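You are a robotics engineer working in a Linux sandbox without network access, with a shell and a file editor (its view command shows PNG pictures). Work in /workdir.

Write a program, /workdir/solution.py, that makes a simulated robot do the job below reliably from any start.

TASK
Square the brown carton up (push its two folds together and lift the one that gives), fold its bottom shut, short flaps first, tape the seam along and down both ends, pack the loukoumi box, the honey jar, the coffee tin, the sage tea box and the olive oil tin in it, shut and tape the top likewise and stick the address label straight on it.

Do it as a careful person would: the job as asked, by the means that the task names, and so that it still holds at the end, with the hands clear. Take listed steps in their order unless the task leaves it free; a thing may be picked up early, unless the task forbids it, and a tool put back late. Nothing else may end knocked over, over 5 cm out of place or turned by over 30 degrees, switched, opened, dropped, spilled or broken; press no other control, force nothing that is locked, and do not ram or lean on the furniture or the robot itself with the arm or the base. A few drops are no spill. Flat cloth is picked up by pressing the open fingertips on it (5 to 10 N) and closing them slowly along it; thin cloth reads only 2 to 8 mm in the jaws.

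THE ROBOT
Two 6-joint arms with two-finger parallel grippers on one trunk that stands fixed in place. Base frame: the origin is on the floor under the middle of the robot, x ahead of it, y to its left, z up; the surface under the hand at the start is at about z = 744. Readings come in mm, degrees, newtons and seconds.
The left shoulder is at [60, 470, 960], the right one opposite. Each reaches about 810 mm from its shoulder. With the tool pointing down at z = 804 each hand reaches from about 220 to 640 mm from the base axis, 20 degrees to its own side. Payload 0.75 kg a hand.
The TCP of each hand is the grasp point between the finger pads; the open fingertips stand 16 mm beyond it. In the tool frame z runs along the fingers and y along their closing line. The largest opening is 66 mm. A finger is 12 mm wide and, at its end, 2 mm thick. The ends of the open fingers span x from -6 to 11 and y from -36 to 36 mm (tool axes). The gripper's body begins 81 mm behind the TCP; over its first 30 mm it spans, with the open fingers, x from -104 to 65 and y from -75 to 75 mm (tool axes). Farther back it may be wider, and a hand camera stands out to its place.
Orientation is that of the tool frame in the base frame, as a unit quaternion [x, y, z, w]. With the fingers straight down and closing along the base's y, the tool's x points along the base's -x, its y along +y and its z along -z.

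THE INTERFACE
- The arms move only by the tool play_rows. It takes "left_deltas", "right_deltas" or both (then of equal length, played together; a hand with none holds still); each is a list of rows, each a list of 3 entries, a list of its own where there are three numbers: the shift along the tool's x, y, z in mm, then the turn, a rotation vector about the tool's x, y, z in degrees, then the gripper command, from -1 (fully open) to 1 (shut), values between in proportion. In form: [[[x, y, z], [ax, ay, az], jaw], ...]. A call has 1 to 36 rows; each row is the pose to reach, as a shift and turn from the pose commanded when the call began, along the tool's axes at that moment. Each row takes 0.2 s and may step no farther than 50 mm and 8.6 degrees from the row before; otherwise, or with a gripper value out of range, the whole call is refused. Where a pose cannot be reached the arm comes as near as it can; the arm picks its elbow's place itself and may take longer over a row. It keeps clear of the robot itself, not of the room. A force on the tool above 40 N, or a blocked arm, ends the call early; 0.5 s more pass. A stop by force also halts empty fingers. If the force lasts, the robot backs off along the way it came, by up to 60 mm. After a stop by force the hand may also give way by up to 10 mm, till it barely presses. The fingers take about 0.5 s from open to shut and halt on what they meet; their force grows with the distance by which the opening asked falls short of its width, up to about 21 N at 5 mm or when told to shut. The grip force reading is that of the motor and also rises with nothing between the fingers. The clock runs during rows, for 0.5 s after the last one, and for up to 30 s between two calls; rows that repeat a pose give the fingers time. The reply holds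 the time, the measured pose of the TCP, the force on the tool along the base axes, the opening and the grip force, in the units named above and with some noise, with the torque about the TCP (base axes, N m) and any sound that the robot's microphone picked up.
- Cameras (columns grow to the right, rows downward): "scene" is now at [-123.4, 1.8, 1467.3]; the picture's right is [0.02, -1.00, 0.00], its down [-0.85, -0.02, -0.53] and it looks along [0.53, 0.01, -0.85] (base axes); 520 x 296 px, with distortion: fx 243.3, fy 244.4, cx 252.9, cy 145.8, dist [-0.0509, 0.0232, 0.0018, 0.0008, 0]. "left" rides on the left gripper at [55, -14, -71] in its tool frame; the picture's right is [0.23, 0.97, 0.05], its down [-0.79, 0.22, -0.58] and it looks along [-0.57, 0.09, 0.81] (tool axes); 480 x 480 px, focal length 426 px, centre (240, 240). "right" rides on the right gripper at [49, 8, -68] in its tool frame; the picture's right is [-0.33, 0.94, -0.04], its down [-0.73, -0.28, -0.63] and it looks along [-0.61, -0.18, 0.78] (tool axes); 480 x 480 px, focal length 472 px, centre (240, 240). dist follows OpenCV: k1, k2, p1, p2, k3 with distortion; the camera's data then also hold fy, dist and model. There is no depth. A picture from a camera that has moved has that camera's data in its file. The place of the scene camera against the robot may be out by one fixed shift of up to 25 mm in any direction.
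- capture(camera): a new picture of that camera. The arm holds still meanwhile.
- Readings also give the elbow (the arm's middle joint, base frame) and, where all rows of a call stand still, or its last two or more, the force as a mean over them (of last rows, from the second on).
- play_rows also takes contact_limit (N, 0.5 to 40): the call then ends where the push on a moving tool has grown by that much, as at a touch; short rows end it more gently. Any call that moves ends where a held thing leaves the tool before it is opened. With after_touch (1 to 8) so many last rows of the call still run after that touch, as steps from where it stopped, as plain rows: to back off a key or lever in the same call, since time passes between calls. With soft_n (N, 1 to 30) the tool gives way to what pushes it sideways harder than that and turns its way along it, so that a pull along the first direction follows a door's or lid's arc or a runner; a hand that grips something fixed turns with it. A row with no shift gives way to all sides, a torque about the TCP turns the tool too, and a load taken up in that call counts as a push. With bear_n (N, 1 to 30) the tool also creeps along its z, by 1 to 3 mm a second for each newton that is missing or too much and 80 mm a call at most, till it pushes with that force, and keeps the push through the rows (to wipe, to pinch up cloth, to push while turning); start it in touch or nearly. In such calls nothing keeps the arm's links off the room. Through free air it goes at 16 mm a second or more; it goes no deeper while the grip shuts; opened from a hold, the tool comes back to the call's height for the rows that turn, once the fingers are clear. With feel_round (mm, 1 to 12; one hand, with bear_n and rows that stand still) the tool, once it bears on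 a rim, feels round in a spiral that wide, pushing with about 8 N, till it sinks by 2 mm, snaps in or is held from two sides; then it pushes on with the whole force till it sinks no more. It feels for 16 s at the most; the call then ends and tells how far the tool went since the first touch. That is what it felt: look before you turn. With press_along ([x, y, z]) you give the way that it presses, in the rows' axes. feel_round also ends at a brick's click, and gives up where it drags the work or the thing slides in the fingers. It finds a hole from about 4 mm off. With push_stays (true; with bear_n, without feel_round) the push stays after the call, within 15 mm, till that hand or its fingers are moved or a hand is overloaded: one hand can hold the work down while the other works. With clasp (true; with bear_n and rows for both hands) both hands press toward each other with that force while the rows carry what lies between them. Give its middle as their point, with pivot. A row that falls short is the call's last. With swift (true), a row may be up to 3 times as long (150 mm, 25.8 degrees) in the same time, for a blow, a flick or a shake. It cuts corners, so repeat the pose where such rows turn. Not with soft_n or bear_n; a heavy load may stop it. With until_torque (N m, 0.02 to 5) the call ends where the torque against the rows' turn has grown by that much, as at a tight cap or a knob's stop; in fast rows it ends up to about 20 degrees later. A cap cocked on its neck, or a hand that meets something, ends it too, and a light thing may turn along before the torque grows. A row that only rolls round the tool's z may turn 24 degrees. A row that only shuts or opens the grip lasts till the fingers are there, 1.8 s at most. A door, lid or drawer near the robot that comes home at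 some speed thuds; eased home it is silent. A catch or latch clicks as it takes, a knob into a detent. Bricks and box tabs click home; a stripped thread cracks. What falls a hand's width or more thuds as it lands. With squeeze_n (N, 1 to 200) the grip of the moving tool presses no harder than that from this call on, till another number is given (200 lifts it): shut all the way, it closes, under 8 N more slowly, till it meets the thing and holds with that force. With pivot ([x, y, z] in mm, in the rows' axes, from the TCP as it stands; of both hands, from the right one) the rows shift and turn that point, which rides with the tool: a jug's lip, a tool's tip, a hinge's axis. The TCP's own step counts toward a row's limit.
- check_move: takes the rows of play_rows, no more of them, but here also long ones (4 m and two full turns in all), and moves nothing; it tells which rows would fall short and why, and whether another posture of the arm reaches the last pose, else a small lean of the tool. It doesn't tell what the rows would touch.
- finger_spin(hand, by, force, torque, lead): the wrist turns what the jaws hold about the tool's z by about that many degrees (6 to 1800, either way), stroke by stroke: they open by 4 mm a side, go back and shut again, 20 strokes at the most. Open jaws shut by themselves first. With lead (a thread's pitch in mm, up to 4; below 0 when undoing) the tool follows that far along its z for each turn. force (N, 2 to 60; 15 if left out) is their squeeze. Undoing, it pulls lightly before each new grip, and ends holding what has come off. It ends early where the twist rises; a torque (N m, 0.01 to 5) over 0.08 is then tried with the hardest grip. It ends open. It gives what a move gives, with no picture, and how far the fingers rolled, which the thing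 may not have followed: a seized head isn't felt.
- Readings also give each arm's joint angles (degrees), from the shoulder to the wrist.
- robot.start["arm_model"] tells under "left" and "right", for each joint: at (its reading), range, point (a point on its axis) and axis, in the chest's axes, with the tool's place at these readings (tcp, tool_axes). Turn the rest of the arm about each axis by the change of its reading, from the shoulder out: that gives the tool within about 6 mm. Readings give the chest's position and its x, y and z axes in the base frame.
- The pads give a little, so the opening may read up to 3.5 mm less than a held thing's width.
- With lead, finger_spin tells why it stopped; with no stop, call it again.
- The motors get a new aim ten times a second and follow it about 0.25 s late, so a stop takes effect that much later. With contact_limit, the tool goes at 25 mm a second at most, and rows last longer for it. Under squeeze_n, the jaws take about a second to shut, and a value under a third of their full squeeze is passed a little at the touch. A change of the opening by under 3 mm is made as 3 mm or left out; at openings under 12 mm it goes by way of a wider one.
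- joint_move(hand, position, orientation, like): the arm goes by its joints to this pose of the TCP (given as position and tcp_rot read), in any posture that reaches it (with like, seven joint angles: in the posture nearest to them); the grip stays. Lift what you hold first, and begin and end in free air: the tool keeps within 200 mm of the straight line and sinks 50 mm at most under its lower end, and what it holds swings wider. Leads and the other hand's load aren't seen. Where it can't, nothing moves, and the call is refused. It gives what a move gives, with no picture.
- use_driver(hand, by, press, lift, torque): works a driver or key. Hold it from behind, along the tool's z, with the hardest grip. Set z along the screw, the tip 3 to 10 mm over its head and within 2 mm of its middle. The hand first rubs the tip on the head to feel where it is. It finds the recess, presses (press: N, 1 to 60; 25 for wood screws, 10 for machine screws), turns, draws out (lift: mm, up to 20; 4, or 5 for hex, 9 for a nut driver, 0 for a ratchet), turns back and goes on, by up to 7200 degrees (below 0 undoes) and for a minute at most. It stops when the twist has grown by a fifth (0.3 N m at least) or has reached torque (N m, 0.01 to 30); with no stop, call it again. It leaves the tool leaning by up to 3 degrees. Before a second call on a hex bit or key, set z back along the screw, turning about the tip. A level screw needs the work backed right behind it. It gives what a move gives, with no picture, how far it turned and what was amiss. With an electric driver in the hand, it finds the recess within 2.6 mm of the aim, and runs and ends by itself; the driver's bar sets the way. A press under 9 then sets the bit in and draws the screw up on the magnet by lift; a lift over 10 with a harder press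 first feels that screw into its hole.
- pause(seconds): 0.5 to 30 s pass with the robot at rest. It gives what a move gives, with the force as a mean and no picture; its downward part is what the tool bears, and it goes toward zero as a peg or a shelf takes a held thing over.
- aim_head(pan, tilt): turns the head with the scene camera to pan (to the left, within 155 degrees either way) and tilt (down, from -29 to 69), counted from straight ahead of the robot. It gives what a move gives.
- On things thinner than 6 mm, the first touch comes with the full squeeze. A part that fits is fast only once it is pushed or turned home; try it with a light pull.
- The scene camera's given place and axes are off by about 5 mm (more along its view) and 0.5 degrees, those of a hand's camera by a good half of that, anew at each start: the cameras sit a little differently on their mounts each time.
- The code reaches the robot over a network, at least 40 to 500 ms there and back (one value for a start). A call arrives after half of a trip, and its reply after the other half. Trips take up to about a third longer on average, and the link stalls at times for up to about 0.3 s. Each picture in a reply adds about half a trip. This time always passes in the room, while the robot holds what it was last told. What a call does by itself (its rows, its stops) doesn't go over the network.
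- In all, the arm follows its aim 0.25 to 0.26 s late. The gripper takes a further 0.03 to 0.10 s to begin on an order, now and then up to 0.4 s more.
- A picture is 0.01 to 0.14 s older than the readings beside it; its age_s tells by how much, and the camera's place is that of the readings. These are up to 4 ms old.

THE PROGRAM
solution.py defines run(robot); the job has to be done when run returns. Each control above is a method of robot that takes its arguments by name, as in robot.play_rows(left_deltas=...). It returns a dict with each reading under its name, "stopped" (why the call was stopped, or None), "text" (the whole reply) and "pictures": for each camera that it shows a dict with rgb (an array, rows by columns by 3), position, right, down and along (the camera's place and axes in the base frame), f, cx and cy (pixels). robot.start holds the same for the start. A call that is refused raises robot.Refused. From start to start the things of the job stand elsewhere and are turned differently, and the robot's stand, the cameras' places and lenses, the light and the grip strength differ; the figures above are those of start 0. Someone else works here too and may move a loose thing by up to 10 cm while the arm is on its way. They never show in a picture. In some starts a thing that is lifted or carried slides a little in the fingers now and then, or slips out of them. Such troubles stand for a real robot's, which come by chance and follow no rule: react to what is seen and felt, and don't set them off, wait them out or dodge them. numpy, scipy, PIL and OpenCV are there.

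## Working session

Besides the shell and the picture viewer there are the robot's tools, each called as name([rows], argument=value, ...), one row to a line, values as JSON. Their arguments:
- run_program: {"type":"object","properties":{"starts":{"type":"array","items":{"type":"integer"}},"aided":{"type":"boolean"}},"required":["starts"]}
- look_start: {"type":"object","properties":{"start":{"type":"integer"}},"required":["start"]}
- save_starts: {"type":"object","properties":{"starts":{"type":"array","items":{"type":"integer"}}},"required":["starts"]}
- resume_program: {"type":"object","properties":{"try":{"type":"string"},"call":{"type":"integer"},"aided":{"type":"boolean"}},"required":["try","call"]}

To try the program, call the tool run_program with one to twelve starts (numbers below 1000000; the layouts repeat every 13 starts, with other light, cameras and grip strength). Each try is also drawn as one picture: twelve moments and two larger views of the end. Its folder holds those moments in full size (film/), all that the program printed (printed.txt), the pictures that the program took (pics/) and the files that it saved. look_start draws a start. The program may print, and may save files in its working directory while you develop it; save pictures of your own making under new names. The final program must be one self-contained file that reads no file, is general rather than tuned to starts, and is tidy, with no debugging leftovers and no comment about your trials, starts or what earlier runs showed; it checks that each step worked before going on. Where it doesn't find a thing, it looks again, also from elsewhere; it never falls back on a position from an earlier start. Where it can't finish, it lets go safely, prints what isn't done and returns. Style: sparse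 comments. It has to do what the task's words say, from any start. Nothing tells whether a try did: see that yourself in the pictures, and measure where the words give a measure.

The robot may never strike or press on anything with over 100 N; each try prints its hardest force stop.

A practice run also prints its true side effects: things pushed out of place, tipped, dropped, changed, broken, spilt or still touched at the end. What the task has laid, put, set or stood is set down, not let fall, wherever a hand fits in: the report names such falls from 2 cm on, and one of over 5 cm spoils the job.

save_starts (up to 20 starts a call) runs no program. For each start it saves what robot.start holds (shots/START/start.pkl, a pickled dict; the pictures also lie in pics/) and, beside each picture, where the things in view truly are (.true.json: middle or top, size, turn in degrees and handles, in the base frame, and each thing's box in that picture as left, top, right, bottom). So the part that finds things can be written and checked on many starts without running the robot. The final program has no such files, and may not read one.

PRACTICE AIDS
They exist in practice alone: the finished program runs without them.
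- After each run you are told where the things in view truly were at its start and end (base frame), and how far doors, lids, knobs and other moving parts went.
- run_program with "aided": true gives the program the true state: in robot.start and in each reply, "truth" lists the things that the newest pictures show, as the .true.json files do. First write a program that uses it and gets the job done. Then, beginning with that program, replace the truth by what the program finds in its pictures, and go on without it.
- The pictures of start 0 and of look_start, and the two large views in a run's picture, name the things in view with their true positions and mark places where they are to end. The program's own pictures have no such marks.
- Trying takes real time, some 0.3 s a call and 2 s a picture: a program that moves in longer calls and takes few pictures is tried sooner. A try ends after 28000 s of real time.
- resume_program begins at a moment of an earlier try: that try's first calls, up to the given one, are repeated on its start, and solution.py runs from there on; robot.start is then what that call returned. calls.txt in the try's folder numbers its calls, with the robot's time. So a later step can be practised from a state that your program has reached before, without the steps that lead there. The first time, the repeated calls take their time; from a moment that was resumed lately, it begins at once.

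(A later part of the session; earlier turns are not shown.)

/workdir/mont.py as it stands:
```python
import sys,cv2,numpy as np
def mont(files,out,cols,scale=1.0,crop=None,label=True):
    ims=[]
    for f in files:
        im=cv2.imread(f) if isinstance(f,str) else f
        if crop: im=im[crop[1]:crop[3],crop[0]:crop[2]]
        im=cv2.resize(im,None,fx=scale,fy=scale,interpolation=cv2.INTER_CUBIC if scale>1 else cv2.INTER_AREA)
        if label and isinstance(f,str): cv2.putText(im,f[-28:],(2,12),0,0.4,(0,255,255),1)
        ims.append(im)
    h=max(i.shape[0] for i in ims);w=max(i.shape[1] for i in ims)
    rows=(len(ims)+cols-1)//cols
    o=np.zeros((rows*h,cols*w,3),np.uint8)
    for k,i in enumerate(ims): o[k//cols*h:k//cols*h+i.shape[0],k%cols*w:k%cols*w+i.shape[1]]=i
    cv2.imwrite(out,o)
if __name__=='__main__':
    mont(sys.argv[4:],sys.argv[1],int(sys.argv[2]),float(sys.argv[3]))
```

run_program(starts=[188,193,195,196,197,198,199,160], aided=true)

```text
start 188: the program ran to its end; ended at 1578 s after 634 calls; force stops 0; side effects: none; picture: runs/119_start188/film.png
truly, at the start (base frame, mm): brown carton middle [312.0, -180.0, 733.0], turned -110.0 degrees; loukoumi box middle [293.0, 139.0, 747.0], turned 126.0 degrees; brown carton inside top [270.0, -165.0, 815.0], turned -110.0 degrees; honey jar middle [382.0, 77.0, 762.0], turned 154.0 degrees; coffee tin middle [436.0, 216.0, 765.0], turned 58.0 degrees; sage tea box middle [415.0, 337.0, 764.0], turned 27.0 degrees; olive oil tin middle [314.0, 350.0, 765.0], turned -105.0 degrees; address label middle [579.0, 48.0, 806.0], turned -64.0 degrees; brown carton left wall middle [326.0, -142.0, 740.0], turned to 2.0 degrees (shut 90.0, open 0.0); brown carton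 left bottom flap middle [244.0, -113.0, 740.0], turned to 0.0 degrees (shut 90.0, open 0.0); brown carton left top flap middle [408.0, -172.0, 740.0], turned to 0.0 degrees (shut 90.0, open 0.0); brown carton front bottom flap middle [226.0, -149.0, 733.0], turned to 0.0 degrees (shut 90.0, open 0.0); brown carton front top flap middle [398.0, -211.0, 733.0], turned to 0.0 degrees (shut 90.0, open 0.0); brown carton back wall middle [258.0, -330.0, 742.0], turned to 178.0 degrees (shut 90.0, open 0.0); brown carton back bottom flap middle [172.0, -300.0, 742.0], turned to 0.0 degrees (shut 90.0, open 0.0); brown carton back top flap middle [344.0, -361.0, 742.0], turned to 0.0 degrees (shut 90.0, open 0.0)
truly, at the end (base frame, mm): address label middle [320.0, -173.0, 836.0], turned 176.0 degrees; brown carton right top flap middle [353.0, -254.0, 830.0], turned to 89.9 degrees (shut 90.0, open 0.0); red tape gun middle [405.0, -588.0, 760.0], turned 5.0 degrees; brown carton right wall middle [351.0, -294.0, 784.0], turned to 89.7 degrees (shut 90.0, open 0.0); brown carton back top flap middle [317.0, -171.0, 834.0], turned to 90.2 degrees (shut 90.0, open 0.0); brown carton front top flap middle [399.0, -175.0, 834.0], turned to 90.2 degrees (shut 90.0, open 0.0); notched rail middle [497.0, 717.0, 764.0], turned -10.0 degrees; brown carton back wall middle [276.0, -168.0, 784.0], turned to 90.3 degrees (shut 90.0, open 0.0); notched rail middle [519.0, 748.0, 764.0], turned -10.0 degrees; brown carton left top flap middle [363.0, -92.0, 830.0], turned to 89.9 degrees (shut 90.0, open 0.0); slotted rack middle [519.0, 748.0, 741.0], turned -10.0 degrees; wind shield middle [525.0, 783.0, 777.0], turned -10.0 degrees
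truly, parts that move: brown carton left wall turns from 90 (shut) to 0 (open) degrees: 2 at the start, 2 to 99.1 on the way, 89.7 at the end; brown carton left bottom flap turns from 90 (shut) to 0 (open) degrees: 0 at the start, 0 to 113.9 on the way, 89.7 at the end; brown carton left top flap turns from 90 (shut) to 0 (open) degrees: 0 at the start, 0 to 98.8 on the way, 89.9 at the end; brown carton front bottom flap turns from 90 (shut) to 0 (open) degrees: 0 at the start, -4.2 to 90.3 on the way, 90 at the end; brown carton front top flap turns from 90 (shut) to 0 (open) degrees: 0 at the start, -1.5 to 90.3 on the way, 90.2 at the end; brown carton back wall turns from 90 (shut) to 0 (open) degrees: 178 at the start, 80.9 to 178 on the way, 90.3 at the end; brown carton back bottom flap turns from 90 (shut) to 0 (open) degrees: 0 at the start, -11.9 to 90.3 on the way, 90 at the end; brown carton back top flap turns from 90 (shut) to 0 (open) degrees: 0 at the start, -6.8 to 90.3 on the way, 90.2 at the end

start 193: the program ran to its end; ended at 1748 s after 727 calls; force stops 0; side effects: none; picture: runs/119_start193/film.png
truly, at the start (base frame, mm): brown carton middle [495.0, -64.0, 741.0], turned -96.0 degrees; loukoumi box middle [436.0, 376.0, 756.0], turned 146.0 degrees; brown carton inside top [451.0, -60.0, 823.0], turned -96.0 degrees; honey jar middle [338.0, 278.0, 772.0], turned 80.0 degrees; coffee tin middle [572.0, 84.0, 777.0], turned -65.0 degrees; sage tea box middle [361.0, 137.0, 774.0], turned -27.0 degrees; olive oil tin middle [457.0, 148.0, 777.0], turned -100.0 degrees; address label middle [563.0, 202.0, 815.0], turned -79.0 degrees; brown carton front bottom flap middle [404.0, -55.0, 741.0], turned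 to 0.0 degrees (shut 90.0, open 0.0); brown carton left bottom flap middle [412.0, -15.0, 748.0], turned to 0.0 degrees (shut 90.0, open 0.0); brown carton back bottom flap middle [387.0, -214.0, 751.0], turned to 0.0 degrees (shut 90.0, open 0.0); label feeder middle [589.0, 207.0, 777.0], turned -79.0 degrees; brown carton left wall middle [499.0, -25.0, 748.0], turned to 2.0 degrees (shut 90.0, open 0.0); brown carton back wall middle [478.0, -223.0, 751.0], turned to 178.0 degrees (shut 90.0, open 0.0); brown carton front top flap middle [586.0, -74.0, 741.0], turned to 0.0 degrees (shut 90.0, open 0.0); brown carton left top flap middle [586.0, -34.0, 748.0], turned to 0.0 degrees (shut 90.0, open 0.0)
truly, at the end (base frame, mm): address label middle [435.0, -98.0, 844.0], turned 178.0 degrees; brown carton right top flap middle [468.0, -181.0, 839.0], turned to 90.0 degrees (shut 90.0, open 0.0); notched rail middle [308.0, 753.0, 775.0], turned 64.0 degrees; notched rail middle [273.0, 770.0, 775.0], turned 64.0 degrees; red tape gun middle [623.0, -469.0, 768.0], turned -9.0 degrees; slotted rack middle [273.0, 770.0, 750.0], turned 64.0 degrees; brown carton back top flap middle [431.0, -101.0, 842.0], turned to 90.2 degrees (shut 90.0, open 0.0)
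truly, parts that move: brown carton front bottom flap turns from 90 (shut) to 0 (open) degrees: 0 at the start, -3.5 to 90.3 on the way, 90 at the end; brown carton left bottom flap turns from 90 (shut) to 0 (open) degrees: 0 at the start, 0 to 116.9 on the way, 89.9 at the end; brown carton back bottom flap turns from 90 (shut) to 0 (open) degrees: 0 at the start, -2.8 to 90.3 on the way, 90 at the end; brown carton left wall turns from 90 (shut) to 0 (open) degrees: 2 at the start, 2 to 98.7 on the way, 87.6 at the end; brown carton back wall turns from 90 (shut) to 0 (open) degrees: 178 at the start, 81.3 to 178 on the way, 92.4 at the end; brown carton front top flap turns from 90 (shut) to 0 (open) degrees: 0 at the start, -1.5 to 90.3 on the way, 90.2 at the end; brown carton left top flap turns from 90 (shut) to 0 (open) degrees: 0 at the start, -1.2 to 99 on the way, 89.9 at the end; brown carton back top flap turns from 90 (shut) to 0 (open) degrees: 0 at the start, -2 to 90.3 on the way, 90.2 at the end

start 195: the program ran to its end; ended at 1557 s after 680 calls; force stops 0; side effects: none; picture: runs/119_start195/film.png
truly, at the start (base frame, mm): brown carton middle [462.0, -140.0, 746.0], turned -81.0 degrees; loukoumi box middle [358.0, 102.0, 761.0], turned 27.0 degrees; brown carton inside top [418.0, -147.0, 828.0], turned -81.0 degrees; honey jar middle [561.0, 271.0, 775.0], turned -93.0 degrees; coffee tin middle [426.0, 236.0, 782.0], turned 5.0 degrees; sage tea box middle [335.0, 230.0, 779.0], turned -167.0 degrees; olive oil tin middle [671.0, 144.0, 782.0], turned -80.0 degrees; address label middle [486.0, 102.0, 819.0], turned -76.0 degrees; brown carton left bottom flap middle [370.0, -115.0, 753.0], turned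 to 0.0 degrees (shut 90.0, open 0.0); brown carton front bottom flap middle [372.0, -155.0, 746.0], turned to 0.0 degrees (shut 90.0, open 0.0); brown carton left wall middle [456.0, -101.0, 753.0], turned to 2.0 degrees (shut 90.0, open 0.0); brown carton back bottom flap middle [398.0, -313.0, 756.0], turned to 0.0 degrees (shut 90.0, open 0.0); brown carton left top flap middle [542.0, -87.0, 753.0], turned to 0.0 degrees (shut 90.0, open 0.0); brown carton front top flap middle [552.0, -126.0, 746.0], turned to 0.0 degrees (shut 90.0, open 0.0); brown carton back wall middle [488.0, -298.0, 756.0], turned to 178.0 degrees (shut 90.0, open 0.0); label feeder middle [511.0, 108.0, 782.0], turned -76.0 degrees
truly, at the end (base frame, mm): address label middle [403.0, -145.0, 849.0], turned 177.0 degrees; brown carton right top flap middle [436.0, -227.0, 843.0], turned to 89.9 degrees (shut 90.0, open 0.0); notched rail middle [433.0, 683.0, 746.0], turned 3.0 degrees; notched rail middle [430.0, 743.0, 776.0], turned 3.0 degrees; brown carton back top flap middle [399.0, -144.0, 847.0], turned to 90.2 degrees (shut 90.0, open 0.0); slotted rack middle [387.0, 761.0, 754.0], turned 2.0 degrees; wind shield middle [386.0, 796.0, 790.0], turned 2.0 degrees; brown carton front top flap middle [482.0, -148.0, 847.0], turned to 90.2 degrees (shut 90.0, open 0.0); brown carton back wall middle [359.0, -142.0, 797.0], turned to 90.4 degrees (shut 90.0, open 0.0); red tape gun middle [626.0, -590.0, 773.0], turned 40.0 degrees
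truly, parts that move: brown carton left bottom flap turns from 90 (shut) to 0 (open) degrees: 0 at the start, 0 to 117.3 on the way, 89.7 at the end; brown carton front bottom flap turns from 90 (shut) to 0 (open) degrees: 0 at the start, -2.8 to 90.3 on the way, 90 at the end; brown carton left wall turns from 90 (shut) to 0 (open) degrees: 2 at the start, 2 to 106.7 on the way, 89.6 at the end; brown carton back bottom flap turns from 90 (shut) to 0 (open) degrees: 0 at the start, -2.9 to 90.3 on the way, 90 at the end; brown carton left top flap turns from 90 (shut) to 0 (open) degrees: 0 at the start, 0 to 99.4 on the way, 89.9 at the end; brown carton front top flap turns from 90 (shut) to 0 (open) degrees: 0 at the start, -0.8 to 90.3 on the way, 90.2 at the end; brown carton back wall turns from 90 (shut) to 0 (open) degrees: 178 at the start, 73.3 to 178 on the way, 90.4 at the end; brown carton back top flap turns from 90 (shut) to 0 (open) degrees: 0 at the start, -4.6 to 90.3 on the way, 90.2 at the end

start 196: the program ran to its end; ended at 1646 s after 656 calls; force stops 0; side effects: none; picture: runs/119_start196/film.png
truly, at the start (base frame, mm): brown carton middle [457.0, -129.0, 734.0], turned -91.0 degrees; loukoumi box middle [330.0, 147.0, 750.0], turned -108.0 degrees; brown carton inside top [412.0, -129.0, 816.0], turned -91.0 degrees; honey jar middle [419.0, 130.0, 764.0], turned -179.0 degrees; coffee tin middle [550.0, 115.0, 766.0], turned -69.0 degrees; sage tea box middle [400.0, 317.0, 768.0], turned -157.0 degrees; olive oil tin middle [270.0, 275.0, 766.0], turned 2.0 degrees; address label middle [519.0, 220.0, 808.0], turned -86.0 degrees; brown carton front bottom flap middle [366.0, -128.0, 734.0], turned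 to 0.0 degrees (shut 90.0, open 0.0); brown carton left bottom flap middle [370.0, -88.0, 741.0], turned to 0.0 degrees (shut 90.0, open 0.0); brown carton left wall middle [458.0, -89.0, 741.0], turned to 2.0 degrees (shut 90.0, open 0.0); brown carton back bottom flap middle [363.0, -288.0, 744.0], turned to 0.0 degrees (shut 90.0, open 0.0); brown carton back wall middle [454.0, -289.0, 744.0], turned to 178.0 degrees (shut 90.0, open 0.0); brown carton left top flap middle [545.0, -91.0, 741.0], turned to 0.0 degrees (shut 90.0, open 0.0); brown carton front top flap middle [548.0, -131.0, 734.0], turned to 0.0 degrees (shut 90.0, open 0.0); brown carton back top flap middle [545.0, -291.0, 744.0], turned to 0.0 degrees (shut 90.0, open 0.0)
truly, at the end (base frame, mm): address label middle [384.0, -147.0, 837.0], turned 176.0 degrees; red tape gun middle [484.0, -532.0, 761.0], turned -31.0 degrees; notched rail middle [350.0, 729.0, 767.0], turned -42.0 degrees; notched rail middle [375.0, 757.0, 767.0], turned -42.0 degrees; brown carton back top flap middle [379.0, -145.0, 835.0], turned to 90.2 degrees (shut 90.0, open 0.0); wind shield middle [401.0, 785.0, 782.0], turned -42.0 degrees; brown carton front top flap middle [461.0, -151.0, 835.0], turned to 90.2 degrees (shut 90.0, open 0.0); slotted rack middle [375.0, 757.0, 743.0], turned -42.0 degrees; brown carton back wall middle [338.0, -142.0, 785.0], turned to 90.3 degrees (shut 90.0, open 0.0); label feeder middle [545.0, 222.0, 770.0], turned -86.0 degrees
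truly, parts that move: brown carton front bottom flap turns from 90 (shut) to 0 (open) degrees: 0 at the start, -3.7 to 90.3 on the way, 90 at the end; brown carton left bottom flap turns from 90 (shut) to 0 (open) degrees: 0 at the start, 0 to 116.3 on the way, 89.8 at the end; brown carton left wall turns from 90 (shut) to 0 (open) degrees: 2 at the start, 2 to 99.3 on the way, 89.7 at the end; brown carton back bottom flap turns from 90 (shut) to 0 (open) degrees: 0 at the start, -5.7 to 90.3 on the way, 90.1 at the end; brown carton back wall turns from 90 (shut) to 0 (open) degrees: 178 at the start, 80.7 to 178 on the way, 90.3 at the end; brown carton left top flap turns from 90 (shut) to 0 (open) degrees: 0 at the start, 0 to 98.9 on the way, 89.9 at the end; brown carton front top flap turns from 90 (shut) to 0 (open) degrees: 0 at the start, -2.9 to 90.3 on the way, 90.2 at the end; brown carton back top flap turns from 90 (shut) to 0 (open) degrees: 0 at the start, -9.2 to 90.3 on the way, 90.2 at the end

start 197: the program ran to its end; ended at 837 s after 314 calls; force stops 0; side effects: parcel gun on the floor; picture: runs/119_start197/film.png
truly, at the start (base frame, mm): brown carton middle [428.0, -194.0, 745.0], turned -77.0 degrees; loukoumi box middle [449.0, 97.0, 759.0], turned 67.0 degrees; brown carton inside top [385.0, -204.0, 827.0], turned -77.0 degrees; honey jar middle [397.0, 288.0, 777.0], turned 61.0 degrees; coffee tin middle [449.0, 226.0, 778.0], turned 116.0 degrees; sage tea box middle [521.0, 30.0, 776.0], turned -22.0 degrees; olive oil tin middle [603.0, 247.0, 778.0], turned -44.0 degrees; address label middle [540.0, 130.0, 819.0], turned -85.0 degrees; brown carton left bottom flap middle [334.0, -175.0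, 752.0], turned to 0.0 degrees (shut 90.0, open 0.0); brown carton left wall middle [419.0, -155.0, 752.0], turned to 2.0 degrees (shut 90.0, open 0.0); brown carton front bottom flap middle [339.0, -215.0, 745.0], turned to 0.0 degrees (shut 90.0, open 0.0); brown carton left top flap middle [504.0, -134.0, 752.0], turned to 0.0 degrees (shut 90.0, open 0.0); label feeder middle [566.0, 132.0, 781.0], turned -85.0 degrees; brown carton front top flap middle [517.0, -172.0, 745.0], turned to 0.0 degrees (shut 90.0, open 0.0); brown carton back bottom flap middle [377.0, -370.0, 755.0], turned to 0.0 degrees (shut 90.0, open 0.0); brown carton back wall middle [465.0, -349.0, 755.0], turned to 178.0 degrees (shut 90.0, open 0.0)
truly, at the end (base frame, mm): brown carton middle [371.0, -169.0, 875.0], turned -92.0 degrees; loukoumi box middle [449.0, 97.0, 759.0], turned 67.0 degrees; honey jar middle [397.0, 288.0, 777.0], turned 61.0 degrees; coffee tin middle [449.0, 226.0, 778.0], turned 116.0 degrees; sage tea box middle [521.0, 30.0, 776.0], turned -22.0 degrees; olive oil tin middle [603.0, 247.0, 778.0], turned -44.0 degrees; address label middle [540.0, 130.0, 819.0], turned -85.0 degrees; label feeder middle [566.0, 132.0, 781.0], turned -85.0 degrees; brown carton left bottom flap middle [454.0, -94.0, 923.0], turned to 88.7 degrees (shut 90.0, open 0.0); brown carton right bottom flap middle [452.0, -256.0, 923.0], turned to 88.8 degrees (shut 90.0, open 0.0); brown carton right top flap middle [449.0, -297.0, 788.0], turned to -0.0 degrees (shut 90.0, open 0.0); brown carton front bottom flap middle [401.0, -170.0, 953.0], turned to 47.2 degrees (shut 90.0, open 0.0); brown carton back bottom flap middle [502.0, -180.0, 950.0], turned to 52.9 degrees (shut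 90.0, open 0.0); brown carton back wall middle [535.0, -180.0, 875.0], turned to 92.4 degrees (shut 90.0, open 0.0)
truly, parts that move: brown carton left bottom flap turns from 90 (shut) to 0 (open) degrees: 0 at the start, 0 to 121.8 on the way, 88.7 at the end; brown carton left wall turns from 90 (shut) to 0 (open) degrees: 2 at the start, 2 to 99 on the way, 87.6 at the end; brown carton front bottom flap turns from 90 (shut) to 0 (open) degrees: 0 at the start, -3.6 to 90.3 on the way, 47.2 at the end; brown carton left top flap turns from 90 (shut) to 0 (open) degrees: 0 at the start, 0 to 0 on the way, 0 at the end; brown carton front top flap turns from 90 (shut) to 0 (open) degrees: 0 at the start, 0 to 5.5 on the way, 0.9 at the end; brown carton back bottom flap turns from 90 (shut) to 0 (open) degrees: 0 at the start, -5.4 to 90.3 on the way, 52.9 at the end; brown carton back wall turns from 90 (shut) to 0 (open) degrees: 178 at the start, 81 to 178 on the way, 92.4 at the end; brown carton back top flap turns from 90 (shut) to 0 (open) degrees: 0 at the start, -0.6 to 1 on the way, 1 at the end

start 198: the program ran to its end; ended at 1735 s after 668 calls; force stops 0; side effects: none; picture: runs/119_start198/film.png
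truly, at the start (base frame, mm): brown carton middle [436.0, -185.0, 744.0], turned -73.0 degrees; loukoumi box middle [358.0, 63.0, 760.0], turned 173.0 degrees; brown carton inside top [393.0, -199.0, 826.0], turned -73.0 degrees; honey jar middle [461.0, 13.0, 772.0], turned -168.0 degrees; coffee tin middle [420.0, 298.0, 779.0], turned -4.0 degrees; sage tea box middle [583.0, 60.0, 778.0], turned 40.0 degrees; olive oil tin middle [387.0, 153.0, 779.0], turned -159.0 degrees; address label middle [595.0, 176.0, 817.0], turned -103.0 degrees; brown carton left bottom flap middle [340.0, -173.0, 751.0], turned to 0.0 degrees (shut 90.0, open 0.0); brown carton front bottom flap middle [348.0, -213.0, 744.0], turned to 0.0 degrees (shut 90.0, open 0.0); brown carton left wall middle [424.0, -147.0, 751.0], turned to 2.0 degrees (shut 90.0, open 0.0); label feeder middle [620.0, 170.0, 780.0], turned -103.0 degrees; brown carton left top flap middle [507.0, -121.0, 751.0], turned to 0.0 degrees (shut 90.0, open 0.0); brown carton front top flap middle [523.0, -158.0, 744.0], turned to 0.0 degrees (shut 90.0, open 0.0); brown carton back bottom flap middle [396.0, -365.0, 753.0], turned to 0.0 degrees (shut 90.0, open 0.0); brown carton back wall middle [483.0, -338.0, 753.0], turned to 178.0 degrees (shut 90.0, open 0.0)
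truly, at the end (base frame, mm): address label middle [385.0, -168.0, 847.0], turned 177.0 degrees; red tape gun middle [423.0, -565.0, 771.0], turned 41.0 degrees; brown carton back top flap middle [380.0, -167.0, 845.0], turned to 90.2 degrees (shut 90.0, open 0.0); brown carton front top flap middle [463.0, -171.0, 845.0], turned to 90.2 degrees (shut 90.0, open 0.0); notched rail middle [548.0, 676.0, 777.0], turned -29.0 degrees; brown carton back wall middle [340.0, -165.0, 794.0], turned to 90.6 degrees (shut 90.0, open 0.0); notched rail middle [566.0, 710.0, 777.0], turned -29.0 degrees; slotted rack middle [566.0, 710.0, 753.0], turned -29.0 degrees; wind shield middle [585.0, 743.0, 792.0], turned -29.0 degrees
truly, parts that move: brown carton left bottom flap turns from 90 (shut) to 0 (open) degrees: 0 at the start, 0 to 116.3 on the way, 89.7 at the end; brown carton front bottom flap turns from 90 (shut) to 0 (open) degrees: 0 at the start, -4.9 to 90.3 on the way, 90 at the end; brown carton left wall turns from 90 (shut) to 0 (open) degrees: 2 at the start, 2 to 99.5 on the way, 89.4 at the end; brown carton left top flap turns from 90 (shut) to 0 (open) degrees: 0 at the start, 0 to 106.3 on the way, 89.9 at the end; brown carton front top flap turns from 90 (shut) to 0 (open) degrees: 0 at the start, -0.6 to 90.3 on the way, 90.2 at the end; brown carton back bottom flap turns from 90 (shut) to 0 (open) degrees: 0 at the start, -11.9 to 90.3 on the way, 90 at the end; brown carton back wall turns from 90 (shut) to 0 (open) degrees: 178 at the start, 80.5 to 178 on the way, 90.6 at the end; brown carton back top flap turns from 90 (shut) to 0 (open) degrees: 0 at the start, -9.9 to 90.3 on the way, 90.2 at the end

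start 199: the program ran to its end; ended at 1654 s after 673 calls; force stops 0; side effects: none; picture: runs/119_start199/film.png
truly, at the start (base frame, mm): brown carton middle [390.0, -136.0, 732.0], turned -97.0 degrees; loukoumi box middle [420.0, 97.0, 747.0], turned -3.0 degrees; brown carton inside top [346.0, -131.0, 814.0], turned -97.0 degrees; honey jar middle [545.0, 193.0, 764.0], turned -148.0 degrees; coffee tin middle [626.0, 147.0, 769.0], turned 13.0 degrees; sage tea box middle [335.0, 221.0, 766.0], turned -85.0 degrees; olive oil tin middle [404.0, 190.0, 769.0], turned 115.0 degrees; address label middle [553.0, 41.0, 806.0], turned -103.0 degrees; brown carton left bottom flap middle [308.0, -86.0, 739.0], turned to 0.0 degrees (shut 90.0, open 0.0); brown carton front bottom flap middle [299.0, -126.0, 732.0], turned to 0.0 degrees (shut 90.0, open 0.0); brown carton left wall middle [395.0, -96.0, 739.0], turned to 2.0 degrees (shut 90.0, open 0.0); brown carton back bottom flap middle [281.0, -284.0, 742.0], turned to 0.0 degrees (shut 90.0, open 0.0); label feeder middle [578.0, 36.0, 768.0], turned -103.0 degrees; brown carton back wall middle [372.0, -295.0, 742.0], turned to 178.0 degrees (shut 90.0, open 0.0); brown carton left top flap middle [482.0, -107.0, 739.0], turned to 0.0 degrees (shut 90.0, open 0.0); brown carton front top flap middle [481.0, -147.0, 732.0], turned to 0.0 degrees (shut 90.0, open 0.0)
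truly, at the end (base frame, mm): address label middle [354.0, -147.0, 835.0], turned 176.0 degrees; red tape gun middle [400.0, -599.0, 759.0], turned 9.0 degrees; brown carton right top flap middle [380.0, -228.0, 830.0], turned to 89.9 degrees (shut 90.0, open 0.0); brown carton back top flap middle [347.0, -147.0, 833.0], turned to 90.2 degrees (shut 90.0, open 0.0); notched rail middle [520.0, 684.0, 763.0], turned -6.0 degrees; brown carton front top flap middle [430.0, -148.0, 833.0], turned to 90.2 degrees (shut 90.0, open 0.0); notched rail middle [524.0, 719.0, 763.0], turned -6.0 degrees; brown carton back wall middle [307.0, -143.0, 783.0], turned to 92.2 degrees (shut 90.0, open 0.0); wind shield middle [527.0, 754.0, 777.0], turned -6.0 degrees; slotted rack middle [524.0, 719.0, 740.0], turned -6.0 degrees
truly, parts that move: brown carton left bottom flap turns from 90 (shut) to 0 (open) degrees: 0 at the start, 0 to 113.2 on the way, 89.9 at the end; brown carton front bottom flap turns from 90 (shut) to 0 (open) degrees: 0 at the start, -5 to 90.3 on the way, 90 at the end; brown carton left wall turns from 90 (shut) to 0 (open) degrees: 2 at the start, 2 to 98.8 on the way, 87.8 at the end; brown carton back bottom flap turns from 90 (shut) to 0 (open) degrees: 0 at the start, -11.8 to 90.3 on the way, 90 at the end; brown carton back wall turns from 90 (shut) to 0 (open) degrees: 178 at the start, 81.2 to 178 on the way, 92.2 at the end; brown carton left top flap turns from 90 (shut) to 0 (open) degrees: 0 at the start, 0 to 99.4 on the way, 89.9 at the end; brown carton front top flap turns from 90 (shut) to 0 (open) degrees: 0 at the start, -2.7 to 90.3 on the way, 90.2 at the end; brown carton back top flap turns from 90 (shut) to 0 (open) degrees: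 0 at the start, -9.9 to 90.3 on the way, 90.2 at the end

start 160: the program ran to its end; ended at 1429 s after 635 calls; force stops 0; side effects: none; picture: runs/119_start160/film.png
truly, at the start (base frame, mm): brown carton middle [390.0, -136.0, 732.0], turned -97.0 degrees; loukoumi box middle [420.0, 97.0, 747.0], turned -3.0 degrees; brown carton inside top [346.0, -131.0, 814.0], turned -97.0 degrees; honey jar middle [545.0, 193.0, 764.0], turned -148.0 degrees; coffee tin middle [626.0, 147.0, 769.0], turned 13.0 degrees; sage tea box middle [335.0, 221.0, 766.0], turned -85.0 degrees; olive oil tin middle [404.0, 190.0, 769.0], turned 115.0 degrees; address label middle [553.0, 41.0, 806.0], turned -103.0 degrees; brown carton left bottom flap middle [308.0, -86.0, 739.0], turned to 0.0 degrees (shut 90.0, open 0.0); brown carton front bottom flap middle [299.0, -126.0, 732.0], turned to 0.0 degrees (shut 90.0, open 0.0); brown carton left wall middle [395.0, -96.0, 739.0], turned to 2.0 degrees (shut 90.0, open 0.0); brown carton left top flap middle [482.0, -107.0, 739.0], turned to 0.0 degrees (shut 90.0, open 0.0); brown carton front top flap middle [481.0, -147.0, 732.0], turned to 0.0 degrees (shut 90.0, open 0.0); brown carton back bottom flap middle [281.0, -284.0, 742.0], turned to 0.0 degrees (shut 90.0, open 0.0); brown carton back wall middle [372.0, -295.0, 742.0], turned to 178.0 degrees (shut 90.0, open 0.0); brown carton back top flap middle [462.0, -306.0, 742.0], turned to 0.0 degrees (shut 90.0, open 0.0)
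truly, at the end (base frame, mm): address label middle [351.0, -175.0, 835.0], turned 176.0 degrees; brown carton right top flap middle [383.0, -255.0, 830.0], turned to 89.9 degrees (shut 90.0, open 0.0); red tape gun middle [401.0, -602.0, 759.0], turned 11.0 degrees; brown carton right wall middle [380.0, -295.0, 783.0], turned to 89.5 degrees (shut 90.0, open 0.0); brown carton back top flap middle [348.0, -171.0, 833.0], turned to 90.2 degrees (shut 90.0, open 0.0); brown carton front top flap middle [430.0, -176.0, 833.0], turned to 90.2 degrees (shut 90.0, open 0.0); notched rail middle [520.0, 684.0, 763.0], turned -6.0 degrees; brown carton back wall middle [308.0, -168.0, 783.0], turned to 90.5 degrees (shut 90.0, open 0.0); notched rail middle [524.0, 719.0, 763.0], turned -6.0 degrees; wind shield middle [527.0, 754.0, 777.0], turned -6.0 degrees; slotted rack middle [524.0, 719.0, 740.0], turned -6.0 degrees; brown carton left top flap middle [395.0, -93.0, 830.0], turned to 89.9 degrees (shut 90.0, open 0.0)
truly, parts that move: brown carton left bottom flap turns from 90 (shut) to 0 (open) degrees: 0 at the start, 0 to 114.4 on the way, 89.7 at the end; brown carton front bottom flap turns from 90 (shut) to 0 (open) degrees: 0 at the start, -4.7 to 90.3 on the way, 90 at the end; brown carton left wall turns from 90 (shut) to 0 (open) degrees: 2 at the start, 2 to 99 on the way, 89.5 at the end; brown carton left top flap turns from 90 (shut) to 0 (open) degrees: 0 at the start, 0 to 99.6 on the way, 89.9 at the end; brown carton front top flap turns from 90 (shut) to 0 (open) degrees: 0 at the start, -2.6 to 90.3 on the way, 90.2 at the end; brown carton back bottom flap turns from 90 (shut) to 0 (open) degrees: 0 at the start, -10.7 to 90.3 on the way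, 90 at the end; brown carton back wall turns from 90 (shut) to 0 (open) degrees: 178 at the start, 81 to 178 on the way, 90.5 at the end; brown carton back top flap turns from 90 (shut) to 0 (open) degrees: 0 at the start, -6.1 to 90.3 on the way, 90.2 at the end
```

```bash
cd /workdir; ./after 119 | cut -c1-220; ./lg 119:197 | cut -c1-200 | tail -40
```

```text
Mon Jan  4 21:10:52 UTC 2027
119
--- 160 (layout 4)
 dbg label 95 127 3 1 0 5
 dbg label 98 159 -3 0 0 0
== 635 end 2000s
--- 188 (layout 6)
 dbg label 93 127 2 2 0 4
 dbg label 98 162 -2 -1 0 0
== 634 end 2175s
--- 193 (layout 11)
147 TROUBLE fold_flaps a move ended early (stopped (right hand): the held thing left the tool)
385 !! stopped in row 9 (left hand): the held thing left the tool; the commanded pose is now the measured one thud
385 TROUBLE bring_near a move ended early (stopped in row 9 (left hand): the held thing left the tool)
== 399 seek honey jar 1272s
== 416 seek honey jar 1317s
 dbg label 94 139 1 0 0 6
 dbg label 98 167 -1 0 0 0
== 727 end 2404s
--- 195 (layout 0)
370 TROUBLE confirm the coffee tin has moved
== 383 seek coffee tin 1161s
 dbg label 87 116 2 0 -1 6
 dbg label 98 155 -2 0 0 0
== 680 end 2155s
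--- 196 (layout 1)
 dbg label 94 135 -2 3 -1 6
 dbg label 92 142 -1 0 0 0
== 656 end 2150s
--- 197 (layout 2)
161 TROUBLE see_gun the tape gun is not in the hand as expected
163 !! thud, thud
== 175 seek red tape gun 545s
191 TROUBLE seek the red tape gun is not to be seen
== 205 seek red tape gun 618s
221 TROUBLE seek the red tape gun is not to be seen
== 236 seek red tape gun 702s
252 TROUBLE seek the red tape gun is not to be seen
== 266 seek red tape gun 782s
283 TROUBLE seek the red tape gun is not to be seen
== 297 seek red tape gun 869s
314 TROUBLE seek the red tape gun is not to be seen
FAIL shut > attempt > tape > lay_strip > take_gun > see_thing > seek <run_path>.Trouble: the red tape gun is not to be seen
--- 198 (layout 3)
373 TROUBLE draw_out there is no room for the left hand (-inf mm)
 dbg label 87 119 3 -1 -1 5
 dbg label 98 144 0 0 1 0
== 668 end 2292s
--- 199 (layout 4)
325 TROUBLE bring_near a move ended early (stopped in row 6 (left hand): the held thing left the tool)
== 339 seek honey jar 1105s
 dbg label 97 118 2 2 0 4
 dbg label 98 169 1 -1 1 0
== 673 end 2217s
   in lou(76 15) y75 t0 z5 sag(15 34) y89 t0 z1 oli(-57 38) y-57 t0 z5
   in lou(76 19) y76 t0 z4 sag(13 36) y89 t0 z1 oli(-56 36) y-53 t0 z4
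   in lou(77 27) y80 t0 z7 sag(13 43) y89 t0 z3 oli(-56 37) y-59 t0 z7
   in lou(76 21) y74 t0 z9 sag(12 38) y90 t0 z5 oli(-57 38) y-56 t0 z8
   in lou(72 15) y74 t0 z9 sag(13 36) y88 t0 z5 oli(-58 40) y-58 t0 z9
   in lou(75 19) y73 t0 z4 sag(11 34) y-90 t0 z1 oli(-58 33) y-56 t0 z4
   in lou(73 10) y74 t0 z5 sag(14 36) y90 t0 z1 oli(-56 34) y-57 t0 z5
291 r p [401 -374 1065] e [-0.8 1.7 -1.7] [0.2 0.3 -0.2] q [18 1 89 -5 94 -77] F [-8 -4 -5] w 65.6
292 pic right
 chose l 0 of 1 score -5.7 gap 166.9 tilt 0 toward -180 [-2 -16 112 0 85 -2]
293 l p [507 403 1060] e [-0.1 -1.6 0.1] [0.1 -0.2 -0.2] q [16 -6 109 -31 41 -48] F [10 -4 0] w 65.6
294 l p [330 480 1040] e [-0.3 0.2 0 ] [0 0 -0.1] q [-3 -16 112 2 87 -1] F [7 -1 1] w 65.6
 chose r 0 of 1 score -12.9 gap 25.9 tilt 0 toward -180 [-2 -17 112 0 85 -2]
295 r p [330 -481 1038] e [-0.3 -1 -1.6] [-0 0.1 -0.5] q [-1 -16 112 -3 86 -3] F [1 -0 2] w 65.6
296 pic scene
 C 296 (458 -176 879) y-92 t0 o88 H[46 86 52 89] 0.76/772 0.76/777 err (-1 -1 0) y0.0 o1 H[-1 -3 -1 nan]
== 296 lay_strip 867s
297 pic scene
== 297 seek red tape gun 869s
298 pic scene
 chose r 5 of 270 score -1.3 gap 57.0 tilt 34 toward 10 [-41 -41 155 35 49 43]
299 r p [260 -531 939] e [-0.3 0.4 0.4] [-0.3 -0 0.2] q [-40 -41 155 32 50 42] F [3 -2 3] w 65.6
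300 pic right
 chose r 2 of 270 score -1.3 gap 39.7 tilt 41 toward 79 [-68 -1 125 20 91 -38]
301 r p [195 -625 938] e [-0.5 0.7 -0.6] [-0 -0.1 -0.1] q [-67 -0 126 17 92 -39] F [-2 6 -1] w 65.6
302 pic right
 chose r 0 of 1 score -15.0 gap 167.0 tilt 0 toward -180 [-2 -17 112 0 85 -2]
303 r p [331 -480 1041] e [0.7 -0.3 0.9] [0.2 -0.2 0.2] q [-1 -16 111 -3 86 -4] F [1 -1 -4] w 65.6
 chose l 4 of 270 score -1.3 gap 159.8 tilt 39 toward 63 [57 10 90 -34 101 -49]
304 l p [336 245 1043] e [0.4 0.1 0.3] [-0.1 0.1 -0.1] q [56 10 90 -32 103 -48] F [-5 8 -3] w 65.6
305 pic left
 chose l 13 of 270 score -3.5 gap 146.9 tilt 35 toward -81 [19 23 69 32 73 79]
306 l p [475 196 1019] e [0.1 0.2 0.2] [-0.1 0.1 0.2] q [25 21 73 22 80 58] F [-11 4 -3] w 65.6
307 l p [525 205 1040] e [0.2 -0 -0.1] [0 0.1 0 ] q [18 23 69 34 75 80] F [-9 4 -3] w 65.6
308 pic left
 chose r 10 of 270 score -2.3 gap 81.9 tilt 50 toward -38 [72 27 69 -47 101 -79]
309 r p [331 -102 1043] e [-1.2 -0.2 0.9] [0.1 -0.2 0 ] q [73 27 69 -51 103 -80] F [-4 -11 -3] w 65.6
310 pic right
 chose r 8 of 270 score -1.3 gap 51.3 tilt 54 toward -6 [51 29 67 -51 60 -123]
311 r p [535 -103 1043] e [2 -2.2 0.3] [-0 -0.3 -0.4] q [52 30 67 -55 61 -124] F [-8 -11 -1] w 65.6
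312 pic right
 chose r 14 of 270 score -0.9 gap 146.8 tilt 34 toward -112 [4 1 99 -30 95 -63]
313 r p [378 -552 1042] e [-1 0.4 0.8] [0 0 -0] q [5 1 99 -34 96 -65] F [10 1 1] w 65.6
314 pic right
314 TROUBLE seek the red tape gun is not to be seen
 T 314 red tape gun None 0.00/88 0.40/101 None
FAIL shut > attempt > tape > lay_strip > take_gun > see_thing > seek <run_path>.Trouble: the red tape gun is not to be seen
```

```bash
cd /workdir && cat src/tape.py
```

```text
# ---------------------------------------------------------------- taping

class Taping(Shutting):
    def gun_path(self, inward, first, swing):
        """Up from the gun's place till it hangs from the jaws, and down; it turns in them, its nose on the table."""
        home = self.things[GUN]
        nose = vec(*home.p[:2], self.table) + turn_z(home.yaw) @ (HANDLE + 200 * X)
        near = inward * unit((shoulder("right") - home.p) * [1, 1, 0])
        steps = ((85, 0, 0, first, 0), (40, 0, 0, first, 0), (0, 0, 0, first, 0),
                 (80, 0, 0, (first + 45) / 2, swing / 2), (156, 0, 0, 45, swing), (206, 0, .4, 28, swing),
                 (246, 0, 1, 0, swing),
                 (246, 0, .3, 50, swing), (160, -5, 0, 50, swing), (95, 22, 0, (first + 50) / 2, swing / 2))
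        hold = vec(-186 - first / 3, 0, 8 - first / 11)
        return [Way(nose + turn_z(home.yaw + turn) @ (hold + vec(-draw, 0, up)) + share * near,
                    leaning(tilt, home.yaw + turn)) for up, draw, share, tilt, turn in steps]

    def take_gun(self):
        arm = self.right
        home, lying = self.see_thing(GUN), self.room.pop(GUN)
        kinds = grid((0, 50, 100, 160, -50), (45, 35, 25, 12, 0), (0, 20, -20))
        options = [self.gun_path(*kind) for kind in kinds]
        costs = np.abs(kinds - [0, 30, 0]) @ [0.02, 0.07, 0.15]
        self.gun_ways, q = self.choose(arm, options, self.carton.boxes(), 66, costs)
        self.travel(arm, q[0], self.carton.boxes() + lying, OPEN)
        self.confirm(arm, home, 16)
        ways, self.things[GUN] = self.gun_path(*kinds[options.index(self.gun_ways)]), home
        self.move(arm, ways[1], step=12, free=True)
        self.move(arm, ways[2], step=10)
        self.grasp(arm, "tape gun", 22, 5)
        arm.load, arm.load_at = 2.0, vec(-40, 16, 40)
        self.move(arm, ways[3], self.gun_ways[4], step=8)
        arm.load, arm.load_at = 3.5, vec(0, 16, 125)
        self.move(arm, *self.gun_ways[5:7], step=12)
        self.see_gun()

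    def gun_way(self, roller, lean, toward, push=NO_PUSH):
        """The roller at this place, its axis level, the handle leaning toward a heading."""
        p, R = self.gun
        go = turn_z(toward)[:, 0]
        axis = np.cross(Z, go)
        tool = rot(axis, lean) @ np.column_stack([-Z, -go, axis]) @ R.T
        self.right.push_at = p + R @ ROLLER
        return Way(roller - tool @ self.right.push_at, tool, push=push)

    def swing_gun(self, roller, lean):
        """Brings the roller over the carton with the gun hanging all the way."""
        (p, R), aim, c = self.gun, self.right.aim, self.carton
        nose, _, axis = (aim.R @ R).T
        go = unit(np.cross(axis, Z))
        now = np.r_[aim.p + aim.R @ (p + R @ ROLLER), np.degrees(np.arctan2(-nose @ go, -nose[2])), heading(go)]
        goal = np.r_[roller, lean, now[4] + wrap(c.yaw - now[4])]
        vias = [goal + np.r_[c.R @ vec(s, 10, n), -less, 0]
                for s, n, less in product((170, 230), (0, -50, -100), (10, 25))]
        options = [[self.gun_way(g[:3], *g[3:]) for leg in ((now, via), (via, goal)) for g in np.linspace(*leg, 6)[1:]]
                   for via in vias]
        ways, _ = self.choose(self.right, options, c.boxes(), least=-8, here=True)
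        self.move(self.right, *ways, step=18, turn=4, free=True)

    def put_gun_back(self):
        arm, ways = self.right, self.gun_ways
        self.move(arm, *ways[6:9], step=14, turn=4)
        arm.load, arm.load_at = 2.0, vec(-40, 16, 40)
        self.move(arm, ways[9], back(ways[2], 0, 2), step=8)
        arm.load, arm.push_at, arm.held, self.gun = 0.0, np.zeros(3), [], None
        self.jaws(arm, OPEN)
        self.move(arm, back(ways[2], 0, 100))
        self.see_thing(GUN)

    def hold_seam(self):
        c, arm = self.carton, self.left
        kinds = grid((45, 60, 68), (0, 12, 25), (0, 180))
        options = [[tip_at(c.middle + (55 + up) * Z - (90 - 33 * sind(skew)) * c.R[:, 0],
                           leaning(tilt, c.yaw + skew, roll), push=-push * Z)
                    for up, push in ((80, 0), (40, 0), (0, 4), (0, 12))] for tilt, skew, roll in kinds]
        shut = c.folded(90, 90, 90)
        boxes = [c.boxes(), [], [], touched(shut.boxes(), 60)]
        ways = self.approach(arm, options, boxes, OPEN, costs=0.25 * kinds[:, 1], room=8, least=-2)
        self.check_carton()
        self.move(arm, *ways, step=8)
        self.carton = shut
        c = self.see_carton()
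        expect(abs((arm.tip - c.middle) @ c.across) < 20, "the left hand does not hold both flaps down")

    def lay_strip(self):
        """Tape from beyond the seam's middle to its right end and down that wall."""
        self.take_gun()
        self.hold_seam()
        c, arm = self.carton, self.right
        a, top = c.R[:, 0], c.middle + 64.5 * Z
        self.swing_gun(top - 40 * a + 35 * Z, 38)
        self.see_gun()

        def way(s, z, lean, down=0, against=0):
            return self.gun_way(top + s * a + z * Z, lean, c.yaw, -down * Z - against * a)

        def roll(*steps):
            self.move(arm, *[way(*step) for step in steps], step=6, turn=4)

        leans = vec(88, 85, 82, 79)
        options = [[way(128, -1, 52), way(134, -26, lean), way(120, -60, lean)] for lean in leans]
        ways, _ = self.choose(arm, options, costs=88 - leans, mate=False, here=True)
        lean, level, wall = leans[options.index(ways)], 0, 134
        roll((-40, 4, 38))
        for s in (-40, -40, -38, 0, 122):
            roll((s, level, 37.2 - s / 54, 7))
            level -= np.clip(1.3 * (arm.aim.p - arm.p)[2], -1, 3) * (s < 100)
        self.spy()
        roll((128, level / 2 - 1, 52, 4, 1), (137, -8, 74, 1, 1), (139, -26, lean, 1))
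        for z in (-26, -28, -39, -50, -60):
            roll((wall, z, lean, 1, 6.5))
            wall -= np.clip(1.3 * (arm.aim.p - arm.p) @ a, -1, 6)
        self.debug(lean, wall, level)
        self.spy()
        roll((160, -59, lean - 5), (175, -60, 30), (235, -45, 15))
        self.move(self.left, back(self.left.aim, 0, 15), back(self.left.aim, 40, 80))
        self.put_gun_back()
        self.check_strip()

    def check_strip(self):
        c = self.carton
        self.face(self.right, c.middle + c.R @ vec(300, -200, 0), c.middle + c.R @ vec(80, -45, 0), c.boxes())
        self.see_carton()
        patches = [(range(s, s + 40, 3), [-52.5], side * np.arange(5, 11)) for s in (-20, 65) for side in (1, -1)]
        patches.append(([124], range(-33, -20, 2), range(-8, 9, 2)))
        warmth = [self.contrast(grid(s, z, n), grid(s, z, (-62, -54, -46, 46, 54, 62)), [1, -0.5, 0])
                  for s, z, n in patches]
        self.debug(100 * vec(*warmth))
        expect(min(warmth) > 0.035, "the tape does not lie along the seam and down the end")
```

```bash
cd /workdir && ./lr 119:197 146 170 230; sed -n '/def hang_gun/,/def see_label/p' src/sight.py; grep -n "def hanging" -A14 src/*.py; grep -n "USUAL_HANG =\|HANDLE =\|ROLLER =\|HANDLE,\|ROLLER," src/*.py
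```

```text
146 r p [520 -358 975] e [1 0.3 1.9] F [-9 -0 -1] w 65.6
 dbg still 69 276 3 -2 -1
148 l p [472 -1 959] e [-1.1 -1.3 0.6] F [1 -2 -7] w 65.6
148 r p [456 -347 972] e [-0.8 -0.8 -0.7] F [2 1 -7] w 65.6
 C 150 (458 -177 879) y-92 t0 o88 H[47 93 70 90] 0.68/395 err (-1 -2 0) y-0.1 o0 H[0 5 17 1]
== 150 lay_strip 487s
 T 151 red tape gun 641 -548 779 0.88/37 None
 chose r 21 of 75 score -5.3 gap 40.5 tilt 38 toward 16 [-23 21 108 49 31 -78]
152 r p [563 -590 868] e [-0.1 -1.7 0.7] F [-9 2 2] w 65.6
 conf 154 0 0 0 0.70/188 true 0 0 -1
155 r p [563 -590 823] e [0.1 -1.8 0.7] F [1 -0 5] w 65.6
156 r p [562 -588 782] e [-0.3 0.6 -0.3] F [2 -1 4] w 65.6
157 r p [562 -588 782] e [-0.6 0.2 -0.6] F [0 -1 2] w 21.6
158 r p [562 -585 934] e [-0.7 2.8 -3.8] F [12 -5 -7] w 21.6
159 r p [513 -580 1028] e [0.3 1.6 -0.5] F [-14 2 -9] w 11.2
161 TROUBLE see_gun the tape gun is not in the hand as expected
 G 161 50 -36 231 0.05/160 true 45 -41 238
== 161 let_go 510s
162 l p [472 -1 960] e [-0.9 -1 1 ] F [1 -1 -6] w 65.6
163 !! thud, thud
163 r p [513 -581 1029] e [0.1 0.8 0.3] F [-8 2 -3] w 22.8
 chose l 0 of 1 score -1.0 gap 166.9 tilt 0 toward -180 [-2 -16 112 0 85 -2]
164 l p [330 479 1039] e [0.1 -1.1 -0.6] F [8 0 2] w 65.6
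 chose r 0 of 1 score -0.5 gap 153.8 tilt 0 toward -180 [-2 -17 112 0 85 -2]
165 r p [331 -479 1038] e [1.2 0.8 -1.5] F [7 0 3] w 65.6
 chose l 11 of 270 score -5.5 gap 31.4 tilt 73 toward -71 [44 10 104 -78 -26 -118]
166 l p [541 263 1083] e [0.6 0.8 -1.4] F [-8 4 -1] w 65.6
167 l p [396 21 1065] e [0.4 0.3 -0.8] F [-7 6 -0] w 65.6
 chose r 13 of 270 score -3.7 gap 32.1 tilt 2 toward -123 [16 0 89 -2 93 -76]
169 r p [402 -376 1065] e [-0.5 0.5 -1.3] F [-7 -3 -4] w 65.6
 chose l 0 of 1 score -1.2 gap 166.9 tilt 0 toward -180 [-2 -16 112 0 85 -2]
    def hang_gun(self, p, R):
        self.gun, self.right.held = (p, R), [(*(p + R @ ball[:3]), ball[3]) for ball in GUN_BALLS]
src/fit.py:263:def hanging(across, along, swing, droop=0):
src/fit.py-264-    """The gun's origin and axes in those of the tool that holds it."""
src/fit.py-265-    R = expm(vec(droop, swing, 0)) @ np.column_stack([Z, Y, -X])
src/fit.py-266-    return vec(across, 0, along) - R @ HANDLE, R
src/fit.py-267-
src/fit.py-268-
src/fit.py-269-def thing_model(thing, slack=0.001):
src/fit.py-270-    """Also has thing(x); slack is the share by which the size may differ."""
src/fit.py-271-    def moved(x):
src/fit.py-272-        size = x[[3, 3 if thing.round else 4, 5]]
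src/fit.py-273-        if thing.name not in GOODS:
src/fit.py-274-            return thing.at((*x[:2], thing.p[2] + x[5] - thing.size[2]), x[2])
src/fit.py-275-        return Thing(thing.name, (*x[:2], thing.p[2] + (x[5] - thing.size[2]) / 2), 0 if thing.round else x[2], size,
src/fit.py-276-                     thing.toppled)
src/fit.py-277-
src/fit.py:250:HANDLE, ROLLER = vec(-92, -16.5, 29), vec(138, -52, 29)
src/fit.py:254:USUAL_HANG = (-5, 2, 4, 0)
src/fit.py:266:    return vec(across, 0, along) - R @ HANDLE, R
```

```bash
cd /workdir && sed -n '/def see_gun/,/def hang_gun/p' src/sight.py; sed -n 245,315p src/fit.py; ls runs/119_start197/pics | grep -E "^(15|16)" | grep png; cat pick.py
```

```text
    def see_gun(self):
        """How the gun hangs in the jaws, but for its droop, which goes when the roller bears."""
        arm = self.right

        def shape(x):
            p, R = hanging(*x)
            p, R = arm.p + arm.R @ p, arm.R @ R
            return gun_parts(p, R) + [p + GUN_PLATE @ R.T]

        model, arm.held = Model(shape, USUAL_HANG, [3, 5, 5, 1], "orange", "red"), []
        model.covered, views = True, [self.look(), self.look(arm)]
        views[1].free = clear_of_arms(views[1], [arm])
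        fit([model], views, (26, 20, 14, 10, 7, 5, 3, 2))
        self.hang_gun(*hanging(*model.x[:3]))
        expect(model.match > 0.15 and 15 < arm.width < 30, "the tape gun is not in the hand as expected")

    def hang_gun(self, p, R):
         "coffee tin": ((55, 55, 72), "red", "maroon", "steel", "white", "glare"),
         "sage tea box": ((62, 42, 70), "yellow"),
         "olive oil tin": ((52, 34, 72), "green")}
GUN, LABEL = "red tape gun", "address label"
# In the gun's own axes: toward the nose, toward the roll's side and up, from the table under its middle.
HANDLE, ROLLER = vec(-92, -16.5, 29), vec(138, -52, 29)
GUN_PLATE = vec(*[(*at, z) for at in ((-37, -35), (-37, 22), (62, 20), (147, -47), (142, -60)) for z in (0, 4)])
GUN_BLOCKS = [((35, 5), (112, 120, 58)), ((115, -40), (80, 55, 58)), ((-88, -16.5), (134, 26, 34))]
GUN_BALLS = [(138, -52, 15, 14), (138, -52, 43, 14), (35, 8.5, 29, 56), (95, -30, 29, 30), (-40, -16.5, 29, 18)]
USUAL_HANG = (-5, 2, 4, 0)
FRINGE = 1.7    # by which things are larger than their paint


def gun_parts(p, R):
    return [corners(p + R @ vec(35, 8.5, 29), R, (108, 108, 48), 24),
            corners(p + R @ vec(-90, -16.5, 29), R, (125, 20, 27))]


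def hanging(across, along, swing, droop=0):
    """The gun's origin and axes in those of the tool that holds it."""
    R = expm(vec(droop, swing, 0)) @ np.column_stack([Z, Y, -X])
    return vec(across, 0, along) - R @ HANDLE, R


def thing_model(thing, slack=0.001):
    """Also has thing(x); slack is the share by which the size may differ."""
    def moved(x):
        size = x[[3, 3 if thing.round else 4, 5]]
        if thing.name not in GOODS:
            return thing.at((*x[:2], thing.p[2] + x[5] - thing.size[2]), x[2])
        return Thing(thing.name, (*x[:2], thing.p[2] + (x[5] - thing.size[2]) / 2), 0 if thing.round else x[2], size,
                     thing.toppled)

    def shape(x):
        t = moved(x)
        if t.name == GUN:
            return gun_parts(t.p - 29 * Z, turn_z(t.yaw))
        if t.toppled and t.name in CYLINDERS:
            return [corners(t.p, turn_z(t.yaw) @ turn_y(90), t.size[::-1] - FRINGE, 20)]
        return [corners(t.p, turn_z(t.yaw), t.size - FRINGE * (t.name in GOODS), 20 if t.round else 4)]

    spread = slack * (thing.size if thing.name in GOODS else np.full(3, 60))
    paints = {GUN: ("orange", "red"), LABEL: ("white", "glare")}.get(thing.name) or GOODS[thing.name][1:]
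    model = Model(shape, [*thing.p[:2], thing.yaw, *thing.size], [30, 30, 30, *spread], *paints)
    model.thing = moved
    return model


def leaflet_model(table):
    def shape(x):
        R = turn_z(x[2]) @ turn_y(29)
        return [corners(vec(*x[:2], table) + 151 * R[:, 2], R, (2, 420, 302))]

    return Model(shape, [0, 0, 0], [40, 40, 20], "white")


def carton_parts(c):
    return [corners(b.p, b.R, 2 * b.half) for b in c.boxes()]


def carton_model(c, opening, flaps=(0.1,) * 4, height=0.02):
    """Also has carton(x); opening and flaps are how far these may differ from c."""
    def carton(x):
        k = c.but({(wall, HEAD): x[5 + wall] for wall in range(4)}, x[4])
        return k.moved(k.middle + x[[0, 1, 3]], turn_z(x[2]))

    model = Model(lambda x: carton_parts(carton(x)), [0, 0, 0, 0, c.opening, *c.head],
                  [30, 30, 15, height, opening, *flaps], "brown")
    model.carton = carton
    return model
152_scene.png
157_scene.png
158_left.png
159_right.png
161_scene.png
164_scene.png
167_scene.png
169_scene.png
#!/usr/bin/env python3
"""pick.py RUN cols scale n1 n2 ... : chosen pictures"""
import sys,cv2,numpy as np,pickle,os
from mont import mont
from sheet import rundir
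V=pickle.load(open(rundir(sys.argv[1])+'/views.pkl','rb'));ims=[]
for n in map(int,sys.argv[4:]):
    v=V[n] if n<0 else min(V,key=lambda v:abs(v['n']-n));im=v['rgb'][:,:,::-1];c=v['hand'] or 'scene'
    if v['hand']: im=np.rot90(im,int(np.round(np.degrees(np.arctan2(v['R'][2,0],-v['R'][2,1]))/90))).copy()
    else:
        q=(np.array([400,-150,850])-v['p'])@v['R'];u=q[:2]/q[2]*v['focal']+v['centre'];w=int(v['focal'][0]*float(os.environ.get('Z',0.75)))
        im=cv2.resize(cv2.getRectSubPix(im.copy(),(w,w),tuple(u)),(480,480),interpolation=cv2.INTER_CUBIC)
    im=(255*(im/255.)**0.75).astype(np.uint8);cv2.putText(im,str(v['n'])+c[0],(3,26),0,1,(0,255,255),2);ims.append(im)
mont(ims,'/workdir/v/a.png',int(sys.argv[2]),float(sys.argv[3]))
```

```bash
cd /workdir && Z=1.6 python3 pick.py 119:197 2 1 153 154 160 161
```

```text
(no output)
```

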